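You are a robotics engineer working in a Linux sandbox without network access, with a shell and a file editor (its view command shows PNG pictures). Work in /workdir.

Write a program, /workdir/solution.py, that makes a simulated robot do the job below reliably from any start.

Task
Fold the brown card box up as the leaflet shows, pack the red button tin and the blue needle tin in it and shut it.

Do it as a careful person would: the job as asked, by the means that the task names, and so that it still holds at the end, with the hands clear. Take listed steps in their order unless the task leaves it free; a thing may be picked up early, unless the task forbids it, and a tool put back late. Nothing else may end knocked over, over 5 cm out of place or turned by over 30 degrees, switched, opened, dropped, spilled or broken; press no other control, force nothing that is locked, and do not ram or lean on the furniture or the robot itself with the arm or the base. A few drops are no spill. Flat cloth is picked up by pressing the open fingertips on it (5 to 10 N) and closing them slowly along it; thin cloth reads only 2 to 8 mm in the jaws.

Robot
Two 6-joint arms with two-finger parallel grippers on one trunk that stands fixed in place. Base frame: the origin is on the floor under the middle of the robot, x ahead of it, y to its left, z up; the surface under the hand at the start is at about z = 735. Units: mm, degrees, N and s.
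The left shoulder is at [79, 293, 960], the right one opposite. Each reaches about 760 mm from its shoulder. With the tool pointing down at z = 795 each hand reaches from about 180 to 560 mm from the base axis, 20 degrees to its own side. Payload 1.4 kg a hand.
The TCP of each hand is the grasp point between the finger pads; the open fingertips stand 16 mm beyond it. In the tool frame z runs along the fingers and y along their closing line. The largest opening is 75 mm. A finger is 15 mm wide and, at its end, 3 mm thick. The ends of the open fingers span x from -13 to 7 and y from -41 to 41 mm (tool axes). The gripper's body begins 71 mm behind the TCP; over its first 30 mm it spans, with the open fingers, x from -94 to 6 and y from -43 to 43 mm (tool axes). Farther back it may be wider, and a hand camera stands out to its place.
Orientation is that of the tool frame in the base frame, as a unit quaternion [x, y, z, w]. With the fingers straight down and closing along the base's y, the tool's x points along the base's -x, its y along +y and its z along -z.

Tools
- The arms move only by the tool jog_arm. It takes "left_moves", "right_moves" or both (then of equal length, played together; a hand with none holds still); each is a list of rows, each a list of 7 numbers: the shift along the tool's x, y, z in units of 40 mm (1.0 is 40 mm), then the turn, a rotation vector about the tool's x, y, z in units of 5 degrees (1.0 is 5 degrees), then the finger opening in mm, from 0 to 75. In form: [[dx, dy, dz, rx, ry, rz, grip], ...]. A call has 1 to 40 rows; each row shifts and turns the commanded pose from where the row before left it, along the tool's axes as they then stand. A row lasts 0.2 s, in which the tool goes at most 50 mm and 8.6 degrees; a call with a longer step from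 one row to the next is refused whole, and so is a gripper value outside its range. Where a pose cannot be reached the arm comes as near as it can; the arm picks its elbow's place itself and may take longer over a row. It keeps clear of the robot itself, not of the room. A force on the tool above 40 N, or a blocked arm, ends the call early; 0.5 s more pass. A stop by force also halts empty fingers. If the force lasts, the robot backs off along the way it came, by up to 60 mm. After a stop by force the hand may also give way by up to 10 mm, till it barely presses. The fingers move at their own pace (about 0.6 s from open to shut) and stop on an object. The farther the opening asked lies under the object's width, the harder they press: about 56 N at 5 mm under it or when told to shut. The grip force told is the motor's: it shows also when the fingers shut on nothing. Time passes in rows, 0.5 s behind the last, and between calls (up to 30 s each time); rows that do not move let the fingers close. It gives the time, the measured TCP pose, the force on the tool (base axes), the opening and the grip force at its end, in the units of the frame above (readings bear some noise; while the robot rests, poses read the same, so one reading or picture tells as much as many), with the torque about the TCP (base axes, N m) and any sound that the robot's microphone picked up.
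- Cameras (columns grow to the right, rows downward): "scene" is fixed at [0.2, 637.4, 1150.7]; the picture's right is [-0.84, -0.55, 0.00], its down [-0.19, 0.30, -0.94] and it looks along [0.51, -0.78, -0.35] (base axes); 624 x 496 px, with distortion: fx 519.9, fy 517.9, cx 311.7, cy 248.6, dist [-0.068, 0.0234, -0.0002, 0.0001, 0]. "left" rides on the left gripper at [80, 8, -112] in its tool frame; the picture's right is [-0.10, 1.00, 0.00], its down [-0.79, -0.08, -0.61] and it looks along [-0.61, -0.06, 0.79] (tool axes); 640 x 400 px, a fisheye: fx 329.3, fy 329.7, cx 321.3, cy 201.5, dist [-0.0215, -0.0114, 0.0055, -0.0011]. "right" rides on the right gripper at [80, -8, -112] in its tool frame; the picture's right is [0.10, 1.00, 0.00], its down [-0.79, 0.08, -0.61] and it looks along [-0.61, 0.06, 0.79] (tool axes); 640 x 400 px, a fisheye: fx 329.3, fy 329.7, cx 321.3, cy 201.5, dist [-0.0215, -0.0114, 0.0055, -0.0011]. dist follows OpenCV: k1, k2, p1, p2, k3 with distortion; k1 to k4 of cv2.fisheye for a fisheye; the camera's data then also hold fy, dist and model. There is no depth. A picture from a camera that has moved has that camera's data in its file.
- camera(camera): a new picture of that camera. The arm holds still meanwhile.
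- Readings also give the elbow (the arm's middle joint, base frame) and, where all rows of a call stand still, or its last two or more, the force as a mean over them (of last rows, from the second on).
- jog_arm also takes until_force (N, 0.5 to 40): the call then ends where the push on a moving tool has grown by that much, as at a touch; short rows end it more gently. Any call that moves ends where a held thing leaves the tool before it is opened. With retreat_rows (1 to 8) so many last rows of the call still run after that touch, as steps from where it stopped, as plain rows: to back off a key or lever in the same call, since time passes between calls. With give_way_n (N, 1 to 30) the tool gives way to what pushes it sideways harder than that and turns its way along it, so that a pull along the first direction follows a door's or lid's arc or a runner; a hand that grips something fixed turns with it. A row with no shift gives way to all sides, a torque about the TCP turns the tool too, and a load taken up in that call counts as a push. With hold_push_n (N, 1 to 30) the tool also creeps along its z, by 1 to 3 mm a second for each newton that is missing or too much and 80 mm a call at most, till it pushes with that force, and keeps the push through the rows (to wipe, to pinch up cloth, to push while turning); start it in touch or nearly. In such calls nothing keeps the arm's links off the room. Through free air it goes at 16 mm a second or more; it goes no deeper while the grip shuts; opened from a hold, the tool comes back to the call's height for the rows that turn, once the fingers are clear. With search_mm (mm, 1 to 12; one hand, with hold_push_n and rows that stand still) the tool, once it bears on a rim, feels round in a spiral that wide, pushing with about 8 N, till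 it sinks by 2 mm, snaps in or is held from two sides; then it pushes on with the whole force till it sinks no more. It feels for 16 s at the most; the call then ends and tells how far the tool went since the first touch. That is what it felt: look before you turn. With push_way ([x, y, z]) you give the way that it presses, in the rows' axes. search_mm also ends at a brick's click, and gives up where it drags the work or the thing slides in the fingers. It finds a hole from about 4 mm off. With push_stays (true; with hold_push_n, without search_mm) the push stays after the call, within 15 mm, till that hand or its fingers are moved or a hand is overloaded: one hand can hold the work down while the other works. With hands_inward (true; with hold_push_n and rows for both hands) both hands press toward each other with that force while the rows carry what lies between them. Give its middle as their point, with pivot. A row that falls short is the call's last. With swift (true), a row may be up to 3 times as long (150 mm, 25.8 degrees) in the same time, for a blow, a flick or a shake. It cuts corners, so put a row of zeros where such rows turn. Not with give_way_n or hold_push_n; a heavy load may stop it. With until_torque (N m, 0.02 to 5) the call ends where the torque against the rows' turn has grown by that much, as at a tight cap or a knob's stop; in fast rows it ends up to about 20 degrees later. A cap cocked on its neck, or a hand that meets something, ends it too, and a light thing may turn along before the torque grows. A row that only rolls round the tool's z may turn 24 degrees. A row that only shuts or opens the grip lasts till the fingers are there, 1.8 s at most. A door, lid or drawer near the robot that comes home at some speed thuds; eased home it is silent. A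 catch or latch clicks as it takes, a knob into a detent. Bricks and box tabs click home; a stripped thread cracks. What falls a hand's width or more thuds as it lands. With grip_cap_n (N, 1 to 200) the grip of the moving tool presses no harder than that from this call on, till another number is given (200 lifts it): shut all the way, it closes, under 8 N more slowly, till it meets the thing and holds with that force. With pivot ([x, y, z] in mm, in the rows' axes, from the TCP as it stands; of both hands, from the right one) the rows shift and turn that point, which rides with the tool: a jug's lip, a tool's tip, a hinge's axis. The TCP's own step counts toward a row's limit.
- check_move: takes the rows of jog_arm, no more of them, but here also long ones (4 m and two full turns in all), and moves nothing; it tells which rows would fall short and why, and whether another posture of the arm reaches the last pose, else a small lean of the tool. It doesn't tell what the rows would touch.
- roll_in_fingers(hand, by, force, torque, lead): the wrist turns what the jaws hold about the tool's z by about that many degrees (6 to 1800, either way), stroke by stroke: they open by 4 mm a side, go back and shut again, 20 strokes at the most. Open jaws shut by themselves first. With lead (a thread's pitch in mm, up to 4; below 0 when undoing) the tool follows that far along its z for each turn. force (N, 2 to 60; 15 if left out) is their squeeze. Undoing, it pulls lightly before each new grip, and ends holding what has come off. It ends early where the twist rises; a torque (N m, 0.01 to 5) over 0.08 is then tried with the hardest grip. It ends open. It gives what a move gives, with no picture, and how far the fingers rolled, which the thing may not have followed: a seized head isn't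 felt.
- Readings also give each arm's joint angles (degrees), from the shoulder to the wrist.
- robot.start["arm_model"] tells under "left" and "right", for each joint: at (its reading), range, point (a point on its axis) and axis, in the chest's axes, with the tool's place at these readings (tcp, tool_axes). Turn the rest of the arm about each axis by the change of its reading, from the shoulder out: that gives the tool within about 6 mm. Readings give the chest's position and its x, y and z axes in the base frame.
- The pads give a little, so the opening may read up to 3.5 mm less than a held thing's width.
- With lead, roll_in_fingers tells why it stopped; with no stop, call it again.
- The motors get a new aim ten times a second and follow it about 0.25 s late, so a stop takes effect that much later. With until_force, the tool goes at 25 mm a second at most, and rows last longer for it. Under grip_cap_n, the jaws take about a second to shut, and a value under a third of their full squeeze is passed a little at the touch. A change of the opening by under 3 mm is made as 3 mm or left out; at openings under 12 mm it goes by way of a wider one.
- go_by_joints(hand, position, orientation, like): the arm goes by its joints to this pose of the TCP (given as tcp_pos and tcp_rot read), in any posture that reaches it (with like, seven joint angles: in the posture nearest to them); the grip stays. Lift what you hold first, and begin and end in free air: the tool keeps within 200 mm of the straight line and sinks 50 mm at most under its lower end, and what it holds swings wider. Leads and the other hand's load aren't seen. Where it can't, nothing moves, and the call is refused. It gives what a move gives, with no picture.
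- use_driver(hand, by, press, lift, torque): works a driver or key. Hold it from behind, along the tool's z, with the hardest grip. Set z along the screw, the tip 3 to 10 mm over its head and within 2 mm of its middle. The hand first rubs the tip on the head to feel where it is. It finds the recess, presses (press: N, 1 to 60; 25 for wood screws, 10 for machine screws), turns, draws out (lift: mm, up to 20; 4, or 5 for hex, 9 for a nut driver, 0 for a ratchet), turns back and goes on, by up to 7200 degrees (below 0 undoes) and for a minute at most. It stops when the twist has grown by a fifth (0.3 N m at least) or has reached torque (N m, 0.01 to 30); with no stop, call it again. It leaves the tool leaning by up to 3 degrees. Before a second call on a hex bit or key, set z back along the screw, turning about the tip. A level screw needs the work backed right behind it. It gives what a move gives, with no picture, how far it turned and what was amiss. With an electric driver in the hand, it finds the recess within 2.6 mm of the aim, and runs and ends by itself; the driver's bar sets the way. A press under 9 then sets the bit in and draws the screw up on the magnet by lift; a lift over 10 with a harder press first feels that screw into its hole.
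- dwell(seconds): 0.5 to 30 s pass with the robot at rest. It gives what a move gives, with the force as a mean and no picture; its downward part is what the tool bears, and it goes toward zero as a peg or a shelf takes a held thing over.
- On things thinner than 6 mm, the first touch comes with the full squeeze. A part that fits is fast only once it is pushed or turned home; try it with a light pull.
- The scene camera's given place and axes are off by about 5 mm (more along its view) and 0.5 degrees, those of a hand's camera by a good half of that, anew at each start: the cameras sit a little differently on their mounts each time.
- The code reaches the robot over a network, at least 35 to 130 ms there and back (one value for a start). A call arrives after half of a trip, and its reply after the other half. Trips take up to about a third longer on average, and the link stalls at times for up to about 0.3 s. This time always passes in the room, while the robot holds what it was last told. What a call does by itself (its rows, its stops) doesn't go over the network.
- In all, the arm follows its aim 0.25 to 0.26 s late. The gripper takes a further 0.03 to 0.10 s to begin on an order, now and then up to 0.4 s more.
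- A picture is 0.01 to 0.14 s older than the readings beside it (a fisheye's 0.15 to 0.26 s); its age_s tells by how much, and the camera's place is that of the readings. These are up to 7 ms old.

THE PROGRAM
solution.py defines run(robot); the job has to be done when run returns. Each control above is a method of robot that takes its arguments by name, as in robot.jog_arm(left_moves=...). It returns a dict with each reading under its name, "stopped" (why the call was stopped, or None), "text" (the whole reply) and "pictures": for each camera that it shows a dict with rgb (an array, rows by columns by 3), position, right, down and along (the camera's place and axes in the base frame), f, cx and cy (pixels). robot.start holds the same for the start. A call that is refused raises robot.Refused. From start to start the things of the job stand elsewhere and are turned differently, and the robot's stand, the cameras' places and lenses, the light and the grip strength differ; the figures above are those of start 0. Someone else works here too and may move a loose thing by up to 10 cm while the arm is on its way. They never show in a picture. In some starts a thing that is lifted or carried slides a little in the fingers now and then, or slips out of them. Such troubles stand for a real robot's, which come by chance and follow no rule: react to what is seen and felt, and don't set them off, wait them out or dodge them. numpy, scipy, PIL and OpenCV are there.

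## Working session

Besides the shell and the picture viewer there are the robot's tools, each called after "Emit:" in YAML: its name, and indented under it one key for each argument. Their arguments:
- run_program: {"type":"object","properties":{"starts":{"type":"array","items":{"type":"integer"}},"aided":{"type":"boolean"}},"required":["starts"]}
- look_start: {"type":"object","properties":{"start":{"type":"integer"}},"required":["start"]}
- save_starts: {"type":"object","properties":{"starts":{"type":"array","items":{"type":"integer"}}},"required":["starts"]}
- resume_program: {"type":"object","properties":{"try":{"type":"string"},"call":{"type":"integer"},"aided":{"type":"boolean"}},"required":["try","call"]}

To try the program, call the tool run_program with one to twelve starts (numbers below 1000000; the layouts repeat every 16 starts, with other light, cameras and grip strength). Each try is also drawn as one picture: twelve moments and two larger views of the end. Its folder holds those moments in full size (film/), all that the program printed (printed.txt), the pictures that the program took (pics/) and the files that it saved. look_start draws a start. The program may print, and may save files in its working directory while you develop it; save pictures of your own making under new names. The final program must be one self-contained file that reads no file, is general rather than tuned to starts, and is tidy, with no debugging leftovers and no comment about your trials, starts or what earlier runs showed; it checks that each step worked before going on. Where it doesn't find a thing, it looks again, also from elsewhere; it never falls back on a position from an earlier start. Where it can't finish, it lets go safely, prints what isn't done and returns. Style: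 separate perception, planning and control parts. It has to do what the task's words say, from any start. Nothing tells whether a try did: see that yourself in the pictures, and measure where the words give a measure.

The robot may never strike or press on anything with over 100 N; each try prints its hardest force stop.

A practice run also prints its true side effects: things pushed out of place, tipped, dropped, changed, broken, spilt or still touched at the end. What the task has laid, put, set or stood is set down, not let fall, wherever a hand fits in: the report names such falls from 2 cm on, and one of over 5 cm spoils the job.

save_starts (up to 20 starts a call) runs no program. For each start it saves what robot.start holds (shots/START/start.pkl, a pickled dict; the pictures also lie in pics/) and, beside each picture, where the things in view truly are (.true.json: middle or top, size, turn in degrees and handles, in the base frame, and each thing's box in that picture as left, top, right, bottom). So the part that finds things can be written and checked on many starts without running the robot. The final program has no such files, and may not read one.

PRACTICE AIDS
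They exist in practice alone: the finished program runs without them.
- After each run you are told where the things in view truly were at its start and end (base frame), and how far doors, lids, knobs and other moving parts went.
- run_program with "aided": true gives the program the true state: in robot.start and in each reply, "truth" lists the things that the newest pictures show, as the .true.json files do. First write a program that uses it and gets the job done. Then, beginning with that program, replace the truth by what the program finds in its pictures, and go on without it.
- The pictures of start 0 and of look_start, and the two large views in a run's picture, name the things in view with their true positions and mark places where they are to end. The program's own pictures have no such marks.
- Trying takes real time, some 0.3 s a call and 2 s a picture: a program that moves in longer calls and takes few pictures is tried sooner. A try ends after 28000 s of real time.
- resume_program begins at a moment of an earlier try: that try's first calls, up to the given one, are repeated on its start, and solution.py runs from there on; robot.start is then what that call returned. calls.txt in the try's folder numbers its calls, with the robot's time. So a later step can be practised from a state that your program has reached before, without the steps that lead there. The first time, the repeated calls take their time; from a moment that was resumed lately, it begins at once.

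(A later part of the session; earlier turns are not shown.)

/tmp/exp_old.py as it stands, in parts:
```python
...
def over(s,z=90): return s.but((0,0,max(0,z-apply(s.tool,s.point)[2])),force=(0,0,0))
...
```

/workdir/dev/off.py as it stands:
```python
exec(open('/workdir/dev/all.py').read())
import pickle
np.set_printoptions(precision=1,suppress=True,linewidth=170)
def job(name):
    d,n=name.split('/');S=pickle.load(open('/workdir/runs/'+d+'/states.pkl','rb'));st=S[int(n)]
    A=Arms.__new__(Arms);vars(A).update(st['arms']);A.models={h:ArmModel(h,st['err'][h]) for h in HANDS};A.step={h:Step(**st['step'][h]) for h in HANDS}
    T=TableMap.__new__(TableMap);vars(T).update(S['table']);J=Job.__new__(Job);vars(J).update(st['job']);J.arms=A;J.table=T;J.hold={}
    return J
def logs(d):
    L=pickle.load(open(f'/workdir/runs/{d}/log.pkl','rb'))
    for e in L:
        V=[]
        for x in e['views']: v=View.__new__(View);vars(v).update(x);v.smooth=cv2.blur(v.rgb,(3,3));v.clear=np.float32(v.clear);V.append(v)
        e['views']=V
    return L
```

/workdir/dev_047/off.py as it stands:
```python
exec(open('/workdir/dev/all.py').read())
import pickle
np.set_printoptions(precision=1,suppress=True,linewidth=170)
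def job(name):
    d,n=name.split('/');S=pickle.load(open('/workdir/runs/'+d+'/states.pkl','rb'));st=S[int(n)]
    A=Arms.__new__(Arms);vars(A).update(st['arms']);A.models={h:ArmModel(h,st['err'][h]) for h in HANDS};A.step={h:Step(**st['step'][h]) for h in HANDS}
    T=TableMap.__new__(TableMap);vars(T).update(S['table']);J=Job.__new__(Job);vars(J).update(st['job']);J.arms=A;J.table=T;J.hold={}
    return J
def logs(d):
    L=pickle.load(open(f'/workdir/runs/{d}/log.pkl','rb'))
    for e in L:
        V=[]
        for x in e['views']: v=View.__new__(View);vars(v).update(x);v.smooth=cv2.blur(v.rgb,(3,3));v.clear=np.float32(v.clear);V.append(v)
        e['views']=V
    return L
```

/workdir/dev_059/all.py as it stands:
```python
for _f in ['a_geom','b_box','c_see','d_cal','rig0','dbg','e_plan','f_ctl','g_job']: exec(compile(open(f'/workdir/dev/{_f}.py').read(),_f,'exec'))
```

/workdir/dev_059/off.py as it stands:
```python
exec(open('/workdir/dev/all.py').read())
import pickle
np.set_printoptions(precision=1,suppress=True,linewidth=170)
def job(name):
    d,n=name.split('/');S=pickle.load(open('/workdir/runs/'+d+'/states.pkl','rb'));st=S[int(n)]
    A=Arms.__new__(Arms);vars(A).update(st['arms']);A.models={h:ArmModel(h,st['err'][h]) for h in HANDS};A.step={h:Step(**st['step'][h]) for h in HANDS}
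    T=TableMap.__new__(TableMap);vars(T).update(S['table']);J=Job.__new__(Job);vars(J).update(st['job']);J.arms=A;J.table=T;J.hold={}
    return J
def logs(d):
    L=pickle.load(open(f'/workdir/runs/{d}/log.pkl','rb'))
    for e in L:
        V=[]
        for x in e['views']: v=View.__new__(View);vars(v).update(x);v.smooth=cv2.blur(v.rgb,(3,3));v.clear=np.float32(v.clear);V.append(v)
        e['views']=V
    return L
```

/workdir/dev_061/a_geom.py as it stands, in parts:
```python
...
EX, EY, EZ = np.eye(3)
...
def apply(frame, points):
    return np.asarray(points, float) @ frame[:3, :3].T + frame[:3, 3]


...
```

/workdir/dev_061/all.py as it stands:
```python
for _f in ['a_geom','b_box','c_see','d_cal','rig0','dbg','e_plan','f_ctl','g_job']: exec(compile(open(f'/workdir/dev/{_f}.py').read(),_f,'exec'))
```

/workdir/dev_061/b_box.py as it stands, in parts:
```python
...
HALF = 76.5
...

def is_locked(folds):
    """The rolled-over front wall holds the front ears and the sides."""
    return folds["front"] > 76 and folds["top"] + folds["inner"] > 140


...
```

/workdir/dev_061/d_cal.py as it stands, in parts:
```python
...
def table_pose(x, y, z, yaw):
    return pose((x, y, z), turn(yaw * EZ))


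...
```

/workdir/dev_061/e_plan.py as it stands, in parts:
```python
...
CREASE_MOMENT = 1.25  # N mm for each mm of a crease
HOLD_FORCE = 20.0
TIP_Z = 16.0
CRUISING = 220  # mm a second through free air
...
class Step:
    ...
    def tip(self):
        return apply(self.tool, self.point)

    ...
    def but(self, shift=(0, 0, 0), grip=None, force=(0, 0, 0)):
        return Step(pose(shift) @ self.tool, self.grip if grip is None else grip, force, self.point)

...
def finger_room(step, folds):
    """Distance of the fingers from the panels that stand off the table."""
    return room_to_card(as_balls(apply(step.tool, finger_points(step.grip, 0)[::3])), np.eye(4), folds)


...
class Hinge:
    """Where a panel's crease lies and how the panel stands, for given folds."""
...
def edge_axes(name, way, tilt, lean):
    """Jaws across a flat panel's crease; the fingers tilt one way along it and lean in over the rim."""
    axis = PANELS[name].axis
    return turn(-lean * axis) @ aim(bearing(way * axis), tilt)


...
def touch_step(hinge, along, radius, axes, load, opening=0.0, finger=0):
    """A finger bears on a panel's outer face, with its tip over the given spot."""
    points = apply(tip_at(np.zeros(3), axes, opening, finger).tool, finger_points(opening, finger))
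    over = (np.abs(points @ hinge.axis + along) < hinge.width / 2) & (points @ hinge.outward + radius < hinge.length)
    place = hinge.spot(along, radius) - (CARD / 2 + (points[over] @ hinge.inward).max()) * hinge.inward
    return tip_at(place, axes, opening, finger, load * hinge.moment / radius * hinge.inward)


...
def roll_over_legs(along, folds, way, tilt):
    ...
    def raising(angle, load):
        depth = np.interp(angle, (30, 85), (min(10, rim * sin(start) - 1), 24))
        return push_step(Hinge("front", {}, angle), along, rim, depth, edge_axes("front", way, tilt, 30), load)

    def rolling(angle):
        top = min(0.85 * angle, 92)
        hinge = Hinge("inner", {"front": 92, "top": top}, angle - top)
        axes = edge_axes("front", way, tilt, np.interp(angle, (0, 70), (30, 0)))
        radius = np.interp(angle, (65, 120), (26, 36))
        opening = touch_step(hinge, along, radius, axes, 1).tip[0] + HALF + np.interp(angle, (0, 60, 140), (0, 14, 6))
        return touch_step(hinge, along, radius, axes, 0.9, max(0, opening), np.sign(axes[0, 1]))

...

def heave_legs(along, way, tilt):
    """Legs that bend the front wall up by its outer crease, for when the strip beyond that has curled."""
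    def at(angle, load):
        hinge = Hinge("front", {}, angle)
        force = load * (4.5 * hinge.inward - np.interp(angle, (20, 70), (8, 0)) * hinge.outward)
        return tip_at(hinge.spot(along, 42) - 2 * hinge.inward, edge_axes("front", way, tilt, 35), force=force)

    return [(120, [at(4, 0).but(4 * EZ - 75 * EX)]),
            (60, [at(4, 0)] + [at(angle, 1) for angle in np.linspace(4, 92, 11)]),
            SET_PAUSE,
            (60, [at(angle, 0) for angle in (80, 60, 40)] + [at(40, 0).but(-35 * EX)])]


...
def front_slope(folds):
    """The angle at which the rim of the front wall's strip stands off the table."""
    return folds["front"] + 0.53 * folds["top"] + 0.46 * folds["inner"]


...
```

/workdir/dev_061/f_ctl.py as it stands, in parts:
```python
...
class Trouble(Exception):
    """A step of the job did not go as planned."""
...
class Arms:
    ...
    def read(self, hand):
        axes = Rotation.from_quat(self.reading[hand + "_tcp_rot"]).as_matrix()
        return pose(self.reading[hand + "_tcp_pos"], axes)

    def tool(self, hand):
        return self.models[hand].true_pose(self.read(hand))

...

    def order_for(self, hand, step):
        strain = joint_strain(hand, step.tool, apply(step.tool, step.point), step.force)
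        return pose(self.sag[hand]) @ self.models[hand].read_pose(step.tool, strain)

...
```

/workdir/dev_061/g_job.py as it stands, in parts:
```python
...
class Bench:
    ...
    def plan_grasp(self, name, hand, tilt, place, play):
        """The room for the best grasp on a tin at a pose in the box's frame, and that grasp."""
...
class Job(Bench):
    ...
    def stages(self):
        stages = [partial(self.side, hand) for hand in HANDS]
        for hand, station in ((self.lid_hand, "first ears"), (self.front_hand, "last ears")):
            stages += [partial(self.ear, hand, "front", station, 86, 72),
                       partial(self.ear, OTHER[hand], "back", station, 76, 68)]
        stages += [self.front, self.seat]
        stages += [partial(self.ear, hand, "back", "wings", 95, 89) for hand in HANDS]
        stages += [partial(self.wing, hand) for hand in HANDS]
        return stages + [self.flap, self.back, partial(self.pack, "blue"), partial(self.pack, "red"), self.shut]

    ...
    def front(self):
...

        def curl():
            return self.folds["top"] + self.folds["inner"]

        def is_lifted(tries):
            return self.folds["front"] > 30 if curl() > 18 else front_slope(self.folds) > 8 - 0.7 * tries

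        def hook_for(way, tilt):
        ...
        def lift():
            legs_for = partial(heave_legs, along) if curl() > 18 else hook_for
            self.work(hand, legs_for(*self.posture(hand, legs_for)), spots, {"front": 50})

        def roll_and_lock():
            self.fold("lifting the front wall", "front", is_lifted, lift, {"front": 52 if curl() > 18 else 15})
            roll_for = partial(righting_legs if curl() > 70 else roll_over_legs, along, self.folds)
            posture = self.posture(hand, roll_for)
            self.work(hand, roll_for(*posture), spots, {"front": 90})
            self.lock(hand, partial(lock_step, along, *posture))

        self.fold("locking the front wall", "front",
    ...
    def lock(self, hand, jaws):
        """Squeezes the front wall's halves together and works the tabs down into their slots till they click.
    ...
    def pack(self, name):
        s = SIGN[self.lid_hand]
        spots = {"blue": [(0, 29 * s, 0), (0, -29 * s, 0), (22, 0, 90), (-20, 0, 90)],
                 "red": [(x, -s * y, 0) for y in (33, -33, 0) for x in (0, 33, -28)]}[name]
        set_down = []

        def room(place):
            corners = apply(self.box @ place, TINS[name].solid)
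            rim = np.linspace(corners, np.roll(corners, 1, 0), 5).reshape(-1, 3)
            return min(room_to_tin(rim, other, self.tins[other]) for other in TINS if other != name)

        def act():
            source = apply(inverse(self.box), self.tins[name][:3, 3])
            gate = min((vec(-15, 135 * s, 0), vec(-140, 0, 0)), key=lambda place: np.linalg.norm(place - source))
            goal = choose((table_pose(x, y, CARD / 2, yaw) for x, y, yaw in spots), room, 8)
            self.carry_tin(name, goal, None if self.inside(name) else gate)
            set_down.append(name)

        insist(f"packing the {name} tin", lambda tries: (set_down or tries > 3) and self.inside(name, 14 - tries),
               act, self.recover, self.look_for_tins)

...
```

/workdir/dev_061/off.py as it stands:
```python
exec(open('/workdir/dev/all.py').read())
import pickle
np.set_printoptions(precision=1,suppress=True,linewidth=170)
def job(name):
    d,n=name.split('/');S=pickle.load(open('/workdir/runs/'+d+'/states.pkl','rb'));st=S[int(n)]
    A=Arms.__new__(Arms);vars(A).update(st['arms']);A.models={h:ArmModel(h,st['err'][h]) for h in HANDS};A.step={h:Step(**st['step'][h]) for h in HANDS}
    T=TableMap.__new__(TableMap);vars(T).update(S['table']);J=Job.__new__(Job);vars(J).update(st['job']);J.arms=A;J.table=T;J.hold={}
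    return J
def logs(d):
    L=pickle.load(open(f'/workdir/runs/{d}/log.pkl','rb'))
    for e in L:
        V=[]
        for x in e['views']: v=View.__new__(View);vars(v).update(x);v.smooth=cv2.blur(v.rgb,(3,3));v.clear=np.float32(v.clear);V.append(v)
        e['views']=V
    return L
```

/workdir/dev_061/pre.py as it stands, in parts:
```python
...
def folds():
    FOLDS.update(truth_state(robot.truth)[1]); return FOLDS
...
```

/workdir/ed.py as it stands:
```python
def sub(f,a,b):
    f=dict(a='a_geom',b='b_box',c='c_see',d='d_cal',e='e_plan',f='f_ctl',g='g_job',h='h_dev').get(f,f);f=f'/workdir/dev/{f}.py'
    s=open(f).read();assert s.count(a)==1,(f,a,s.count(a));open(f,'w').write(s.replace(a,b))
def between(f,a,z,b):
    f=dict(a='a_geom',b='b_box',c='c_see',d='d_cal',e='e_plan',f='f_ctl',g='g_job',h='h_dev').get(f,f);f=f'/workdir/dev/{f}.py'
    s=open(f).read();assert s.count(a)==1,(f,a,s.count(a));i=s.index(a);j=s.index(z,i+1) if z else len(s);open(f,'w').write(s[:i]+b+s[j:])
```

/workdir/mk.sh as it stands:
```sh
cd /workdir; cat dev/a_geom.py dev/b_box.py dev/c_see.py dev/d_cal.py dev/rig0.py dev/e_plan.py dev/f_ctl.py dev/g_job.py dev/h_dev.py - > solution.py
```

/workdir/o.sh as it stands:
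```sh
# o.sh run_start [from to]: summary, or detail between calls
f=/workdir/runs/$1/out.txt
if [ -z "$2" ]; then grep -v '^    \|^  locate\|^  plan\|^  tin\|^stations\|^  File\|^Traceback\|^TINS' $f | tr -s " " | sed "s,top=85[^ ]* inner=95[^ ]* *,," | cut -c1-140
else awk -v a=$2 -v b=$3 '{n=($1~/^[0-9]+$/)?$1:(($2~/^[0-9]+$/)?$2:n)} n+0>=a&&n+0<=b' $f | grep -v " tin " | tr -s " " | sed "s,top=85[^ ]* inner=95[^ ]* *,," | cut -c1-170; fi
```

```bash
cd /workdir && cat > /tmp/c3.py <<'E'
exec(open('/workdir/dev/off.py').read())
import re
L=open('/workdir/runs/061_start27/out.txt').read().split('\n');i=[k for k,l in enumerate(L) if 'carry' in l][-2]
n=[l.split()[1] for l in L[:i] if l.startswith('LOOK')][-1];print(n)
J=job('061_start27/'+n)
for name,hand,spots in (('red','left',[(0,33),(-20,32),(-15,32),(-10,32),(20,32),(15,32)]),('blue','right',[(0,-29),(14,-27),(18,-27),(-12,-27)])):
  if name=='blue': J.tins['red']=J.box@table_pose(-15,32,1.5,0)
  for x,y in spots:
    o=[]
    for tilt in (5,15,25):
        r,s=J.plan_grasp(name,hand,tilt,table_pose(x,y,1.5,0),6);o.append('room %.0f fing %.0f x%s'%(r,finger_room(s,J.folds),s.tool[:2,0]))
    print(name,x,y,*o,sep=' | ')
E
python3 /tmp/c3.py
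```

```text
560
red | 0 | 33 | room 46 fing 13 x[-0. -1.] | room 58 fing 19 x[-0. -1.] | room 43 fing 18 x[-0.  -0.9]
red | -20 | 32 | room 28 fing 4 x[-0.7  0.7] | room 23 fing 1 x[-0.7 -0.7] | room 31 fing 5 x[ 0.5 -0.8]
red | -15 | 32 | room 36 fing 8 x[-0.5  0.9] | room 33 fing 6 x[ 0.3 -0.9] | room 38 fing 10 x[ 0.5 -0.8]
red | -10 | 32 | room 44 fing 12 x[-0.5  0.9] | room 41 fing 10 x[ 0.3 -0.9] | room 42 fing 13 x[ 0.2 -0.9]
red | 20 | 32 | room 24 fing 2 x[ 0.3 -1. ] | room 32 fing 6 x[-0. -1.] | room 34 fing 7 x[-0.  -0.9]
red | 15 | 32 | room 32 fing 6 x[-0. -1.] | room 37 fing 8 x[-0. -1.] | room 43 fing 12 x[-0.  -0.9]
blue | 0 | -29 | room 26 fing 6 x[ 1. -0.] | room 27 fing 4 x[ 1. -0.] | room 19 fing 3 x[ 0.9 -0. ]
blue | 14 | -27 | room 31 fing 7 x[ 1. -0.] | room 32 fing 6 x[ 1. -0.] | room 9 fing 4 x[ 0.9 -0. ]
blue | 18 | -27 | room 34 fing 7 x[ 1. -0.] | room 32 fing 6 x[ 1. -0.] | room 6 fing 4 x[ 0.9 -0. ]
blue | -12 | -27 | room 24 fing 7 x[ 1. -0.] | room 23 fing 6 x[ 1. -0.] | room 26 fing 4 x[ 0.9 -0. ]
```

```bash
cd /workdir && cat > /tmp/e3.py <<'E'
exec(open('/workdir/ed.py').read())
between('e','    def rolling(angle):','def heave_legs','''    def rolling(angle, front=92, pull=0.0):
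        top = min(0.85 * angle, 92)
        hinge = Hinge("inner", {"front": front, "top": top}, angle - top)
        axes = edge_axes("front", way, tilt, np.interp(angle, (0, 70), (30, 0)))
        radius = np.interp(angle, (65, 120), (26, 36))
        opening = touch_step(hinge, along, radius, axes, 1).tip[0] + HALF + np.interp(angle, (0, 60, 140), (0, 14, 6))
        step = touch_step(hinge, along, radius, axes, 0.9, max(0, opening), np.sign(axes[0, 1]))
        return step.but(force=step.force + pull * EX)

    if curl(folds) > SET_CURL:  # such a wall is limp, and falls back unless it is drawn toward the box
        standing = [rolling(curl(folds), *stage) for stage in np.linspace((folds["front"] - 15, 0), (92, 5), 5)]
        return [(120, [standing[0].but(-15 * EX)]), (60, standing + standing[-1:] * 2),
                (50, [rolling(angle, 92, 5) for angle in np.linspace(curl(folds), 140, 11)])]
    return [(120, [raising(start, 0).but(-15 * EX)]),
            (80, [raising(start, 0)] + [raising(angle, 1) for angle in np.linspace(start, 92, 9)]),
            (50, [rolling(angle) for angle in range(20, 141, 10)])]


''')
sub('e','''HOLD_FORCE = 20.0
''','''SET_CURL = 18  # from this curl on, the front wall cannot be raised like a straight strip
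HOLD_FORCE = 20.0
''')
sub('b','''def is_locked(folds):
    """The rolled-over front wall holds the front ears and the sides."""
    return folds["front"] > 76 and folds["top"] + folds["inner"] > 140
''','''def curl(folds):
    """How far the front wall's inner half has been rolled over."""
    return folds["top"] + folds["inner"]


def is_locked(folds):
    """The rolled-over front wall holds the front ears and the sides."""
    return folds["front"] > 76 and curl(folds) > 140
''')
sub('g','''        def curl():
            return self.folds["top"] + self.folds["inner"]

        def is_lifted(tries):
            return self.folds["front"] > 30 if curl() > 18 else front_slope(self.folds) > 8 - 0.7 * tries
''','''        def is_curled():
            return curl(self.folds) > SET_CURL

        def is_lifted(tries):
            return self.folds["front"] > 30 if is_curled() else front_slope(self.folds) > 8 - 0.7 * tries
''')
sub('g','if curl() > 18 else hook_for','if is_curled() else hook_for')
sub('g','52 if curl() > 18 else 15','52 if is_curled() else 15')
sub('g','righting_legs if curl() > 70','righting_legs if curl(self.folds) > 70')
sub('g','''            self.lock(hand, partial(lock_step, along, *posture))
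''','''            if self.arms.lag(hand) > 22:
                raise Trouble("the finger has slipped off the front wall")
            self.lock(hand, partial(lock_step, along, *posture))
''')
sub('f','''    def order_for(self, hand, step):''','''    def lag(self, hand):
        """How far the fingertip is from its step; the arm is stiffer upward, so heights count double."""
        step = self.step[hand]
        return np.linalg.norm((apply(self.tool(hand), step.point) - step.tip) * (1, 1, 2))

    def order_for(self, hand, step):''')
sub('g','partial(self.pack, "blue"), partial(self.pack, "red")','partial(self.pack, "red"), partial(self.pack, "blue")')
between('g','        spots = {"blue": [(0, 29','        set_down = []','''        spots = {"red": [(x, -s * y, 0) for y in (32, -32, 0) for x in (-13, 33, -28)],
                 "blue": [(14, 27 * s, 0), (-12, 27 * s, 0), (14, -27 * s, 0), (22, 0, 90), (-20, 0, 90)]}[name]
''')
sub('g','for x, y, yaw in spots), room, 8)','for x, y, yaw in spots), room, 5)')
E
python3 /tmp/e3.py; grep -h -A1 'inner=[0-9]* top=[0-9]*$' /dev/null; for d in runs/061_*; do grep -B12 -m1 'click' $d/out.txt | grep ' l \[ *-4' | tr -s ' ' | cut -c1-100; done; sh mk.sh <<'E'
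RESUME='057_start26/289'
def main():
    J.split=3
    stages(6)
E
```

```text
 295 l [-49.8 41.4 22.5] e[-5.4 1.4 1.2] F[3 0 5] w40.7/0.8N inner=47 ls=90 rs=90 top=97
 276 l [-48. 42.3 22.1] e[-3.5 2.3 0.9] F[4 2 4] inner=63 rs=90 top=80
 259 l [-48.2 42.2 21.8] e[-3.8 2.2 0.6] F[-1 -1 4] w40.7/1.5N inner=64 rs=90 top=76
 285 l [-48.5 40.7 22. ] e[-4.1 0.7 0.8] F[4 1 3] w41.2/0.6N inner=58 rs=90 top=82
```

Emit:
resume_program:
  try: "057_start26"
  call: 289
  aided: true

```text
start 26: the program ran to its end; ended at 645 s after 69 calls; force stops 0; side effects: none; picture: runs/062_start26/film.png
truly, at the start (base frame, mm): brown card box middle [426.0, 3.0, 736.0], turned -116.0 degrees; red button tin middle [418.0, 221.0, 744.0], turned -57.0 degrees; brown card box inside top [428.0, 2.0, 738.0], turned -116.0 degrees; blue needle tin middle [421.0, -219.0, 744.0], turned -66.0 degrees; brown card box right front ear middle [290.0, -44.0, 736.0], turned to -0.0 degrees (shut 90.0, open 0.0); brown card box right side middle [382.0, -88.0, 736.0], turned to -0.0 degrees (shut 90.0, open 0.0); brown card box front wall middle [335.0, 47.0, 736.0], turned to -0.0 degrees (shut 90.0, open 0.0); brown card box right back ear middle [473.0, -131.0, 736.0], turned to 0.0 degrees (shut 90.0, open 0.0); brown card box inner wall middle [285.0, 71.0, 736.0], turned to 0.0 degrees (shut 90.0, open 0.0); brown card box left front ear middle [377.0, 139.0, 736.0], turned to -0.0 degrees (shut 90.0, open 0.0); brown card box wall top middle [310.0, 59.0, 736.0], turned to -0.0 degrees (shut 90.0, open 0.0); brown card box back wall middle [517.0, -41.0, 736.0], turned to -0.0 degrees (shut 90.0, open 0.0); brown card box left side middle [470.0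, 94.0, 736.0], turned to -0.0 degrees (shut 90.0, open 0.0); brown card box right lid wing middle [568.0, -165.0, 736.0], turned to 0.0 degrees (shut 90.0, open 0.0); brown card box left back ear middle [561.0, 51.0, 736.0], turned to 0.0 degrees (shut 90.0, open 0.0); brown card box lid middle [604.0, -82.0, 736.0], turned to 0.0 degrees (shut 90.0, open 0.0)
truly, at the end (base frame, mm): brown card box middle [446.0, 8.0, 737.0], turned -151.0 degrees; red button tin middle [471.0, 304.0, 744.0], turned -67.0 degrees; brown card box inside top [446.0, 7.0, 738.0], turned -151.0 degrees; blue needle tin middle [383.0, -307.0, 744.0], turned -67.0 degrees; brown card box right side middle [379.0, -29.0, 761.0], turned to 90.5 degrees (shut 90.0, open 0.0); brown card box wall top middle [410.0, 73.0, 786.0], turned to 82.4 degrees (shut 90.0, open 0.0); brown card box right back ear middle [442.0, -89.0, 761.0], turned to 67.3 degrees (shut 90.0, open 0.0); brown card box front wall middle [408.0, 76.0, 761.0], turned to 89.5 degrees (shut 90.0, open 0.0); brown card box inner wall middle [412.0, 69.0, 762.0], turned to 96.7 degrees (shut 90.0, open 0.0); brown card box back wall middle [495.0, -80.0, 737.0], turned to 0.0 degrees (shut 90.0, open 0.0); brown card box right lid wing middle [464.0, -211.0, 737.0], turned to 0.2 degrees (shut 90.0, open 0.0); brown card box left back ear middle [532.0, -41.0, 761.0], turned to 64.9 degrees (shut 90.0, open 0.0); brown card box left side middle [512.0, 46.0, 761.0], turned to 90.5 degrees (shut 90.0, open 0.0); brown card box lid middle [542.0, -164.0, 737.0], turned to -0.0 degrees (shut 90.0, open 0.0); brown card box left lid wing middle [622.0, -122.0, 737.0], turned to 0.0 degrees (shut 90.0, open 0.0); brown card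 box lid flap middle [586.0, -244.0, 737.0], turned to 0.0 degrees (shut 90.0, open 0.0)
truly, parts that move: brown card box right front ear turns from 90 (shut) to 0 (open) degrees: -0 at the start, -75.2 to 134.7 on the way, 89.6 at the end; brown card box right side turns from 90 (shut) to 0 (open) degrees: -0 at the start, -0 to 159.8 on the way, 90.5 at the end; brown card box front wall turns from 90 (shut) to 0 (open) degrees: -0 at the start, -0 to 90.8 on the way, 89.5 at the end; brown card box right back ear turns from 90 (shut) to 0 (open) degrees: 0 at the start, -75.1 to 129.8 on the way, 67.3 at the end; brown card box inner wall turns from 90 (shut) to 0 (open) degrees: 0 at the start, -1.1 to 110.2 on the way, 96.7 at the end; brown card box left front ear turns from 90 (shut) to 0 (open) degrees: -0 at the start, -67.4 to 134.1 on the way, 89.6 at the end; brown card box wall top turns from 90 (shut) to 0 (open) degrees: -0 at the start, -1.5 to 96.5 on the way, 82.4 at the end; brown card box back wall turns from 90 (shut) to 0 (open) degrees: -0 at the start, -0.4 to 2.9 on the way, 0 at the end
```

```bash
cd /workdir && sh o.sh 062_start26 289 380 | cut -c1-150
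```

```text
 locate 296 l [-2.5 0.9 -3.7 -0.3] 76/111
 locate 297 r [ 2.3 -3.3 0.2 -0.6] 131/284
 298 r [39.7 -2.5 -3.1] e[ 1.7 -2.5 -3.1] F[-3 -2 14] <444 9 736 y-61 t0> front=50 inner=2 lbe=65 lfe=82 ls=83 rbe=67 rfe=83 rs=85 top=40
 299 l [-62.9 47.7 90.3] e[31.3 7.7 12.2] F[-4 -3 0] front=74 lfe=87 rfe=87 top=48
 300 l [-25.1 47.3 93.7] e[32.7 7.3 16.1] F[-4 -1 0] front=77 inner=4 top=57
 301 l [-25.1 47.3 93.8] e[32.7 7.3 16.2] F[-3 -2 1] 
 302 l [-13.4 48.5 80.9] e[35.3 8.5 11.3] F[-5 -2 2] front=70 inner=7 top=75
 303 l [-8.8 48.8 60.7] e[29.2 8.8 8. ] F[-1 0 6] front=61 inner=12 ls=89 rs=89 top=96
 304 l [-12. 48.2 50.6] e[24.3 8.2 19.1] F[-1 -2 27] w50.2/0.1N inner=38 lfe=89 rfe=89 top=78
 305 l [-24.3 47.4 43.2] e[20.2 7.4 21.9] F[-1 -4 35] w38.2/0.1N front=64 inner=49 lfe=90 rfe=90 top=69
locking the front wall: the finger has slipped off the front wall
LOOK 317 t582 [442 8 y-61]<445 9 y-61> q0.77 front=48/47 top=71/49 inner=3/23 ls=92/90 lfe=87/87 rfe=77/88
 plan l ease 43 z[ 0.6 0.3 -0.8]; hold [44. 0.] ease 30 apart 52 card 5 fing 12 z[-0.1 0.4 -0.9]
 locate 324 l [-2.7 -1.6 0.1 0. ] 57/104
 locate 325 r [-0.4 -1.7 -1. 0.3] 170/276
 326 r [45.6 -2. -2.5] e[ 1.6 -2. -2.5] F[ 1 1 18] <445 9 736 y-61 t0> front=47 inner=23 lfe=87 rfe=88 top=49
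 327 l [-84.8 40. 41.6] e[ 2.5 -0. 2.6] F[-3 -3 0] front=75
 328 l [-72.3 39.8 43.8] e[ 4.8 -0.2 3.9] F[-6 -2 0] front=90 lfe=90 rfe=90
 329 l [-70.7 40.7 43.7] e[6.4 0.7 3.8] F[ 0 1 -1] w47.6/1.5N 
 330 l [-73.1 40.7 25.5] e[4.6 0.7 3.5] F[-7 -1 5] <445 8 736 y-61 t0> inner=36 top=94
 331 l [-66.4 43. 15.4] e[5.1 3. 5.4] F[ 2 0 13] w20.3/20.0N inner=62 top=96
 332 l [-66.4 42.8 15.3] e[5.1 2.8 5.3] F[ 1 0 13] w20.0/22.9N 
 333 l [-66.5 42.8 15.3] e[5. 2.8 5.3] F[ 0 0 13] w20.0/22.5N 
 334 l [-66.4 42.4 15.3] e[5.1 2.4 5.3] F[-2 -1 14] w19.0/55.5N inner=68 top=92
 335 l [-66.2 42.2 15.4] e[5.3 2.2 5.4] F[-1 0 14] w18.7/53.8N inner=69
 336 l [-66.3 42.1 15.4] e[5.2 2.1 5.4] F[-2 -1 15] w18.7/52.4N top=90
 337 l [-68.8 41.5 15.7] e[2.7 1.5 5.7] F[-2 -2 15] w12.2/56.0N inner=102 top=72
 338 l [-68.9 41.6 15.7] e[2.6 1.6 5.7] F[-2 -2 14] w12.2/55.7N 
 339 l [-70.4 40.9 15.6] e[1.1 0.9 5.6] F[-3 0 11] w8.6/59.4N <445 9 736 y-61 t0> inner=110 top=70
 340 l [-70.4 40.9 15.5] e[1.1 0.9 5.5] F[-1 -1 11] w8.6/59.8N 
 341 l [-70.4 40.9 15.5] e[1.1 0.9 5.5] F[-2 -2 11] w8.6/59.9N 
 342 l [-70.8 41.4 15.5] e[0.7 1.4 5.5] F[-3 -2 11] w8.6/60.0N 
 343 l [-70.8 41.4 15.5] e[0.7 1.4 5.5] F[-4 -1 11] w8.6/60.3N 
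 344 l [-71. 40.3 14.5] e[1.7 0.3 4.5] F[-9 -3 14] w9.6/60.3N inner=104 top=76
 345 l [-71. 40.3 14.6] e[1.7 0.3 4.6] F[-9 -2 13] w9.6/59.6N 
!! 346 ['heard: click, click']
 346 l [-71.7 40.2 14.2] e[1.8 0.2 4.2] F[-11 -2 16] w11.7/59.7N <446 8 736 y-61 t0> inner=98 top=83
 347 l [-71.7 40.2 14.2] e[1.8 0.2 4.2] F[-10 0 16] w11.7/60.2N 
 348 l [-73.8 38.2 10.4] e[-0.3 -1.8 0.4] F[-4 -1 0] 
 349 l [-73.7 38.3 10.4] e[-0.2 -1.7 0.4] F[-4 -1 1] 
 350 l [-73.9 39.6 6.8] e[-1.1 -0.4 -3.2] F[ 5 2 -1] 
 351 l [-74.1 39.6 6.8] e[-1.2 -0.4 -3.2] F[ 4 2 -1] 
 352 l [-73. 41.6 68.6] e[-0.7 1.6 -1.4] F[ 0 0 -2] w28.6/0.1N 
LOOK 358 t645 [442 10 y-61]<446 8 y-61> q0.83 front=90/90 rfe=90/90
DONE
```

```bash
cd /workdir && ls && wc -l dev/*.py && cat fin.sh mk.sh
```

```text
dev
dev_047
dev_059
dev_061
dev_old
ed.py
fin.sh
mk.sh
o.sh
out.sh
pics
runs
shots
solution.py
start0
tools_geo.py
v
   163 dev/a_geom.py
     1 dev/all.py
   144 dev/b_box.py
    32 dev/base0.py
   305 dev/c_see.py
    28 dev/clear.py
   187 dev/d_cal.py
    29 dev/dbg.py
    33 dev/dry.py
   512 dev/e_plan.py
    75 dev/exp.py
   186 dev/f_ctl.py
     4 dev/fake.py
    17 dev/fitv.py
   566 dev/g_job.py
   105 dev/h_dev.py
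    13 dev/mont.py
    15 dev/off.py
    10 dev/ov.py
    56 dev/pre.py
    34 dev/rect0.py
    18 dev/rig0.py
    21 dev/t1.py
    19 dev/t10.py
    17 dev/t11.py
    15 dev/t12.py
    16 dev/t13.py
    10 dev/t14.py
    14 dev/t15.py
     9 dev/t16.py
    18 dev/t2.py
    22 dev/t3.py
    24 dev/t4.py
    12 dev/t5.py
    19 dev/t6.py
    14 dev/t7.py
    11 dev/t8.py
    16 dev/t9.py
    10 dev/t_kin.py
    13 dev/tins.py
    24 dev/z_run.py
  2837 total
cd /workdir; cat dev/a_geom.py dev/b_box.py dev/c_see.py dev/d_cal.py dev/e_plan.py dev/f_ctl.py dev/g_job.py dev/z_run.py > solution.py
cd /workdir; cat dev/a_geom.py dev/b_box.py dev/c_see.py dev/d_cal.py dev/rig0.py dev/e_plan.py dev/f_ctl.py dev/g_job.py dev/h_dev.py - > solution.py
```

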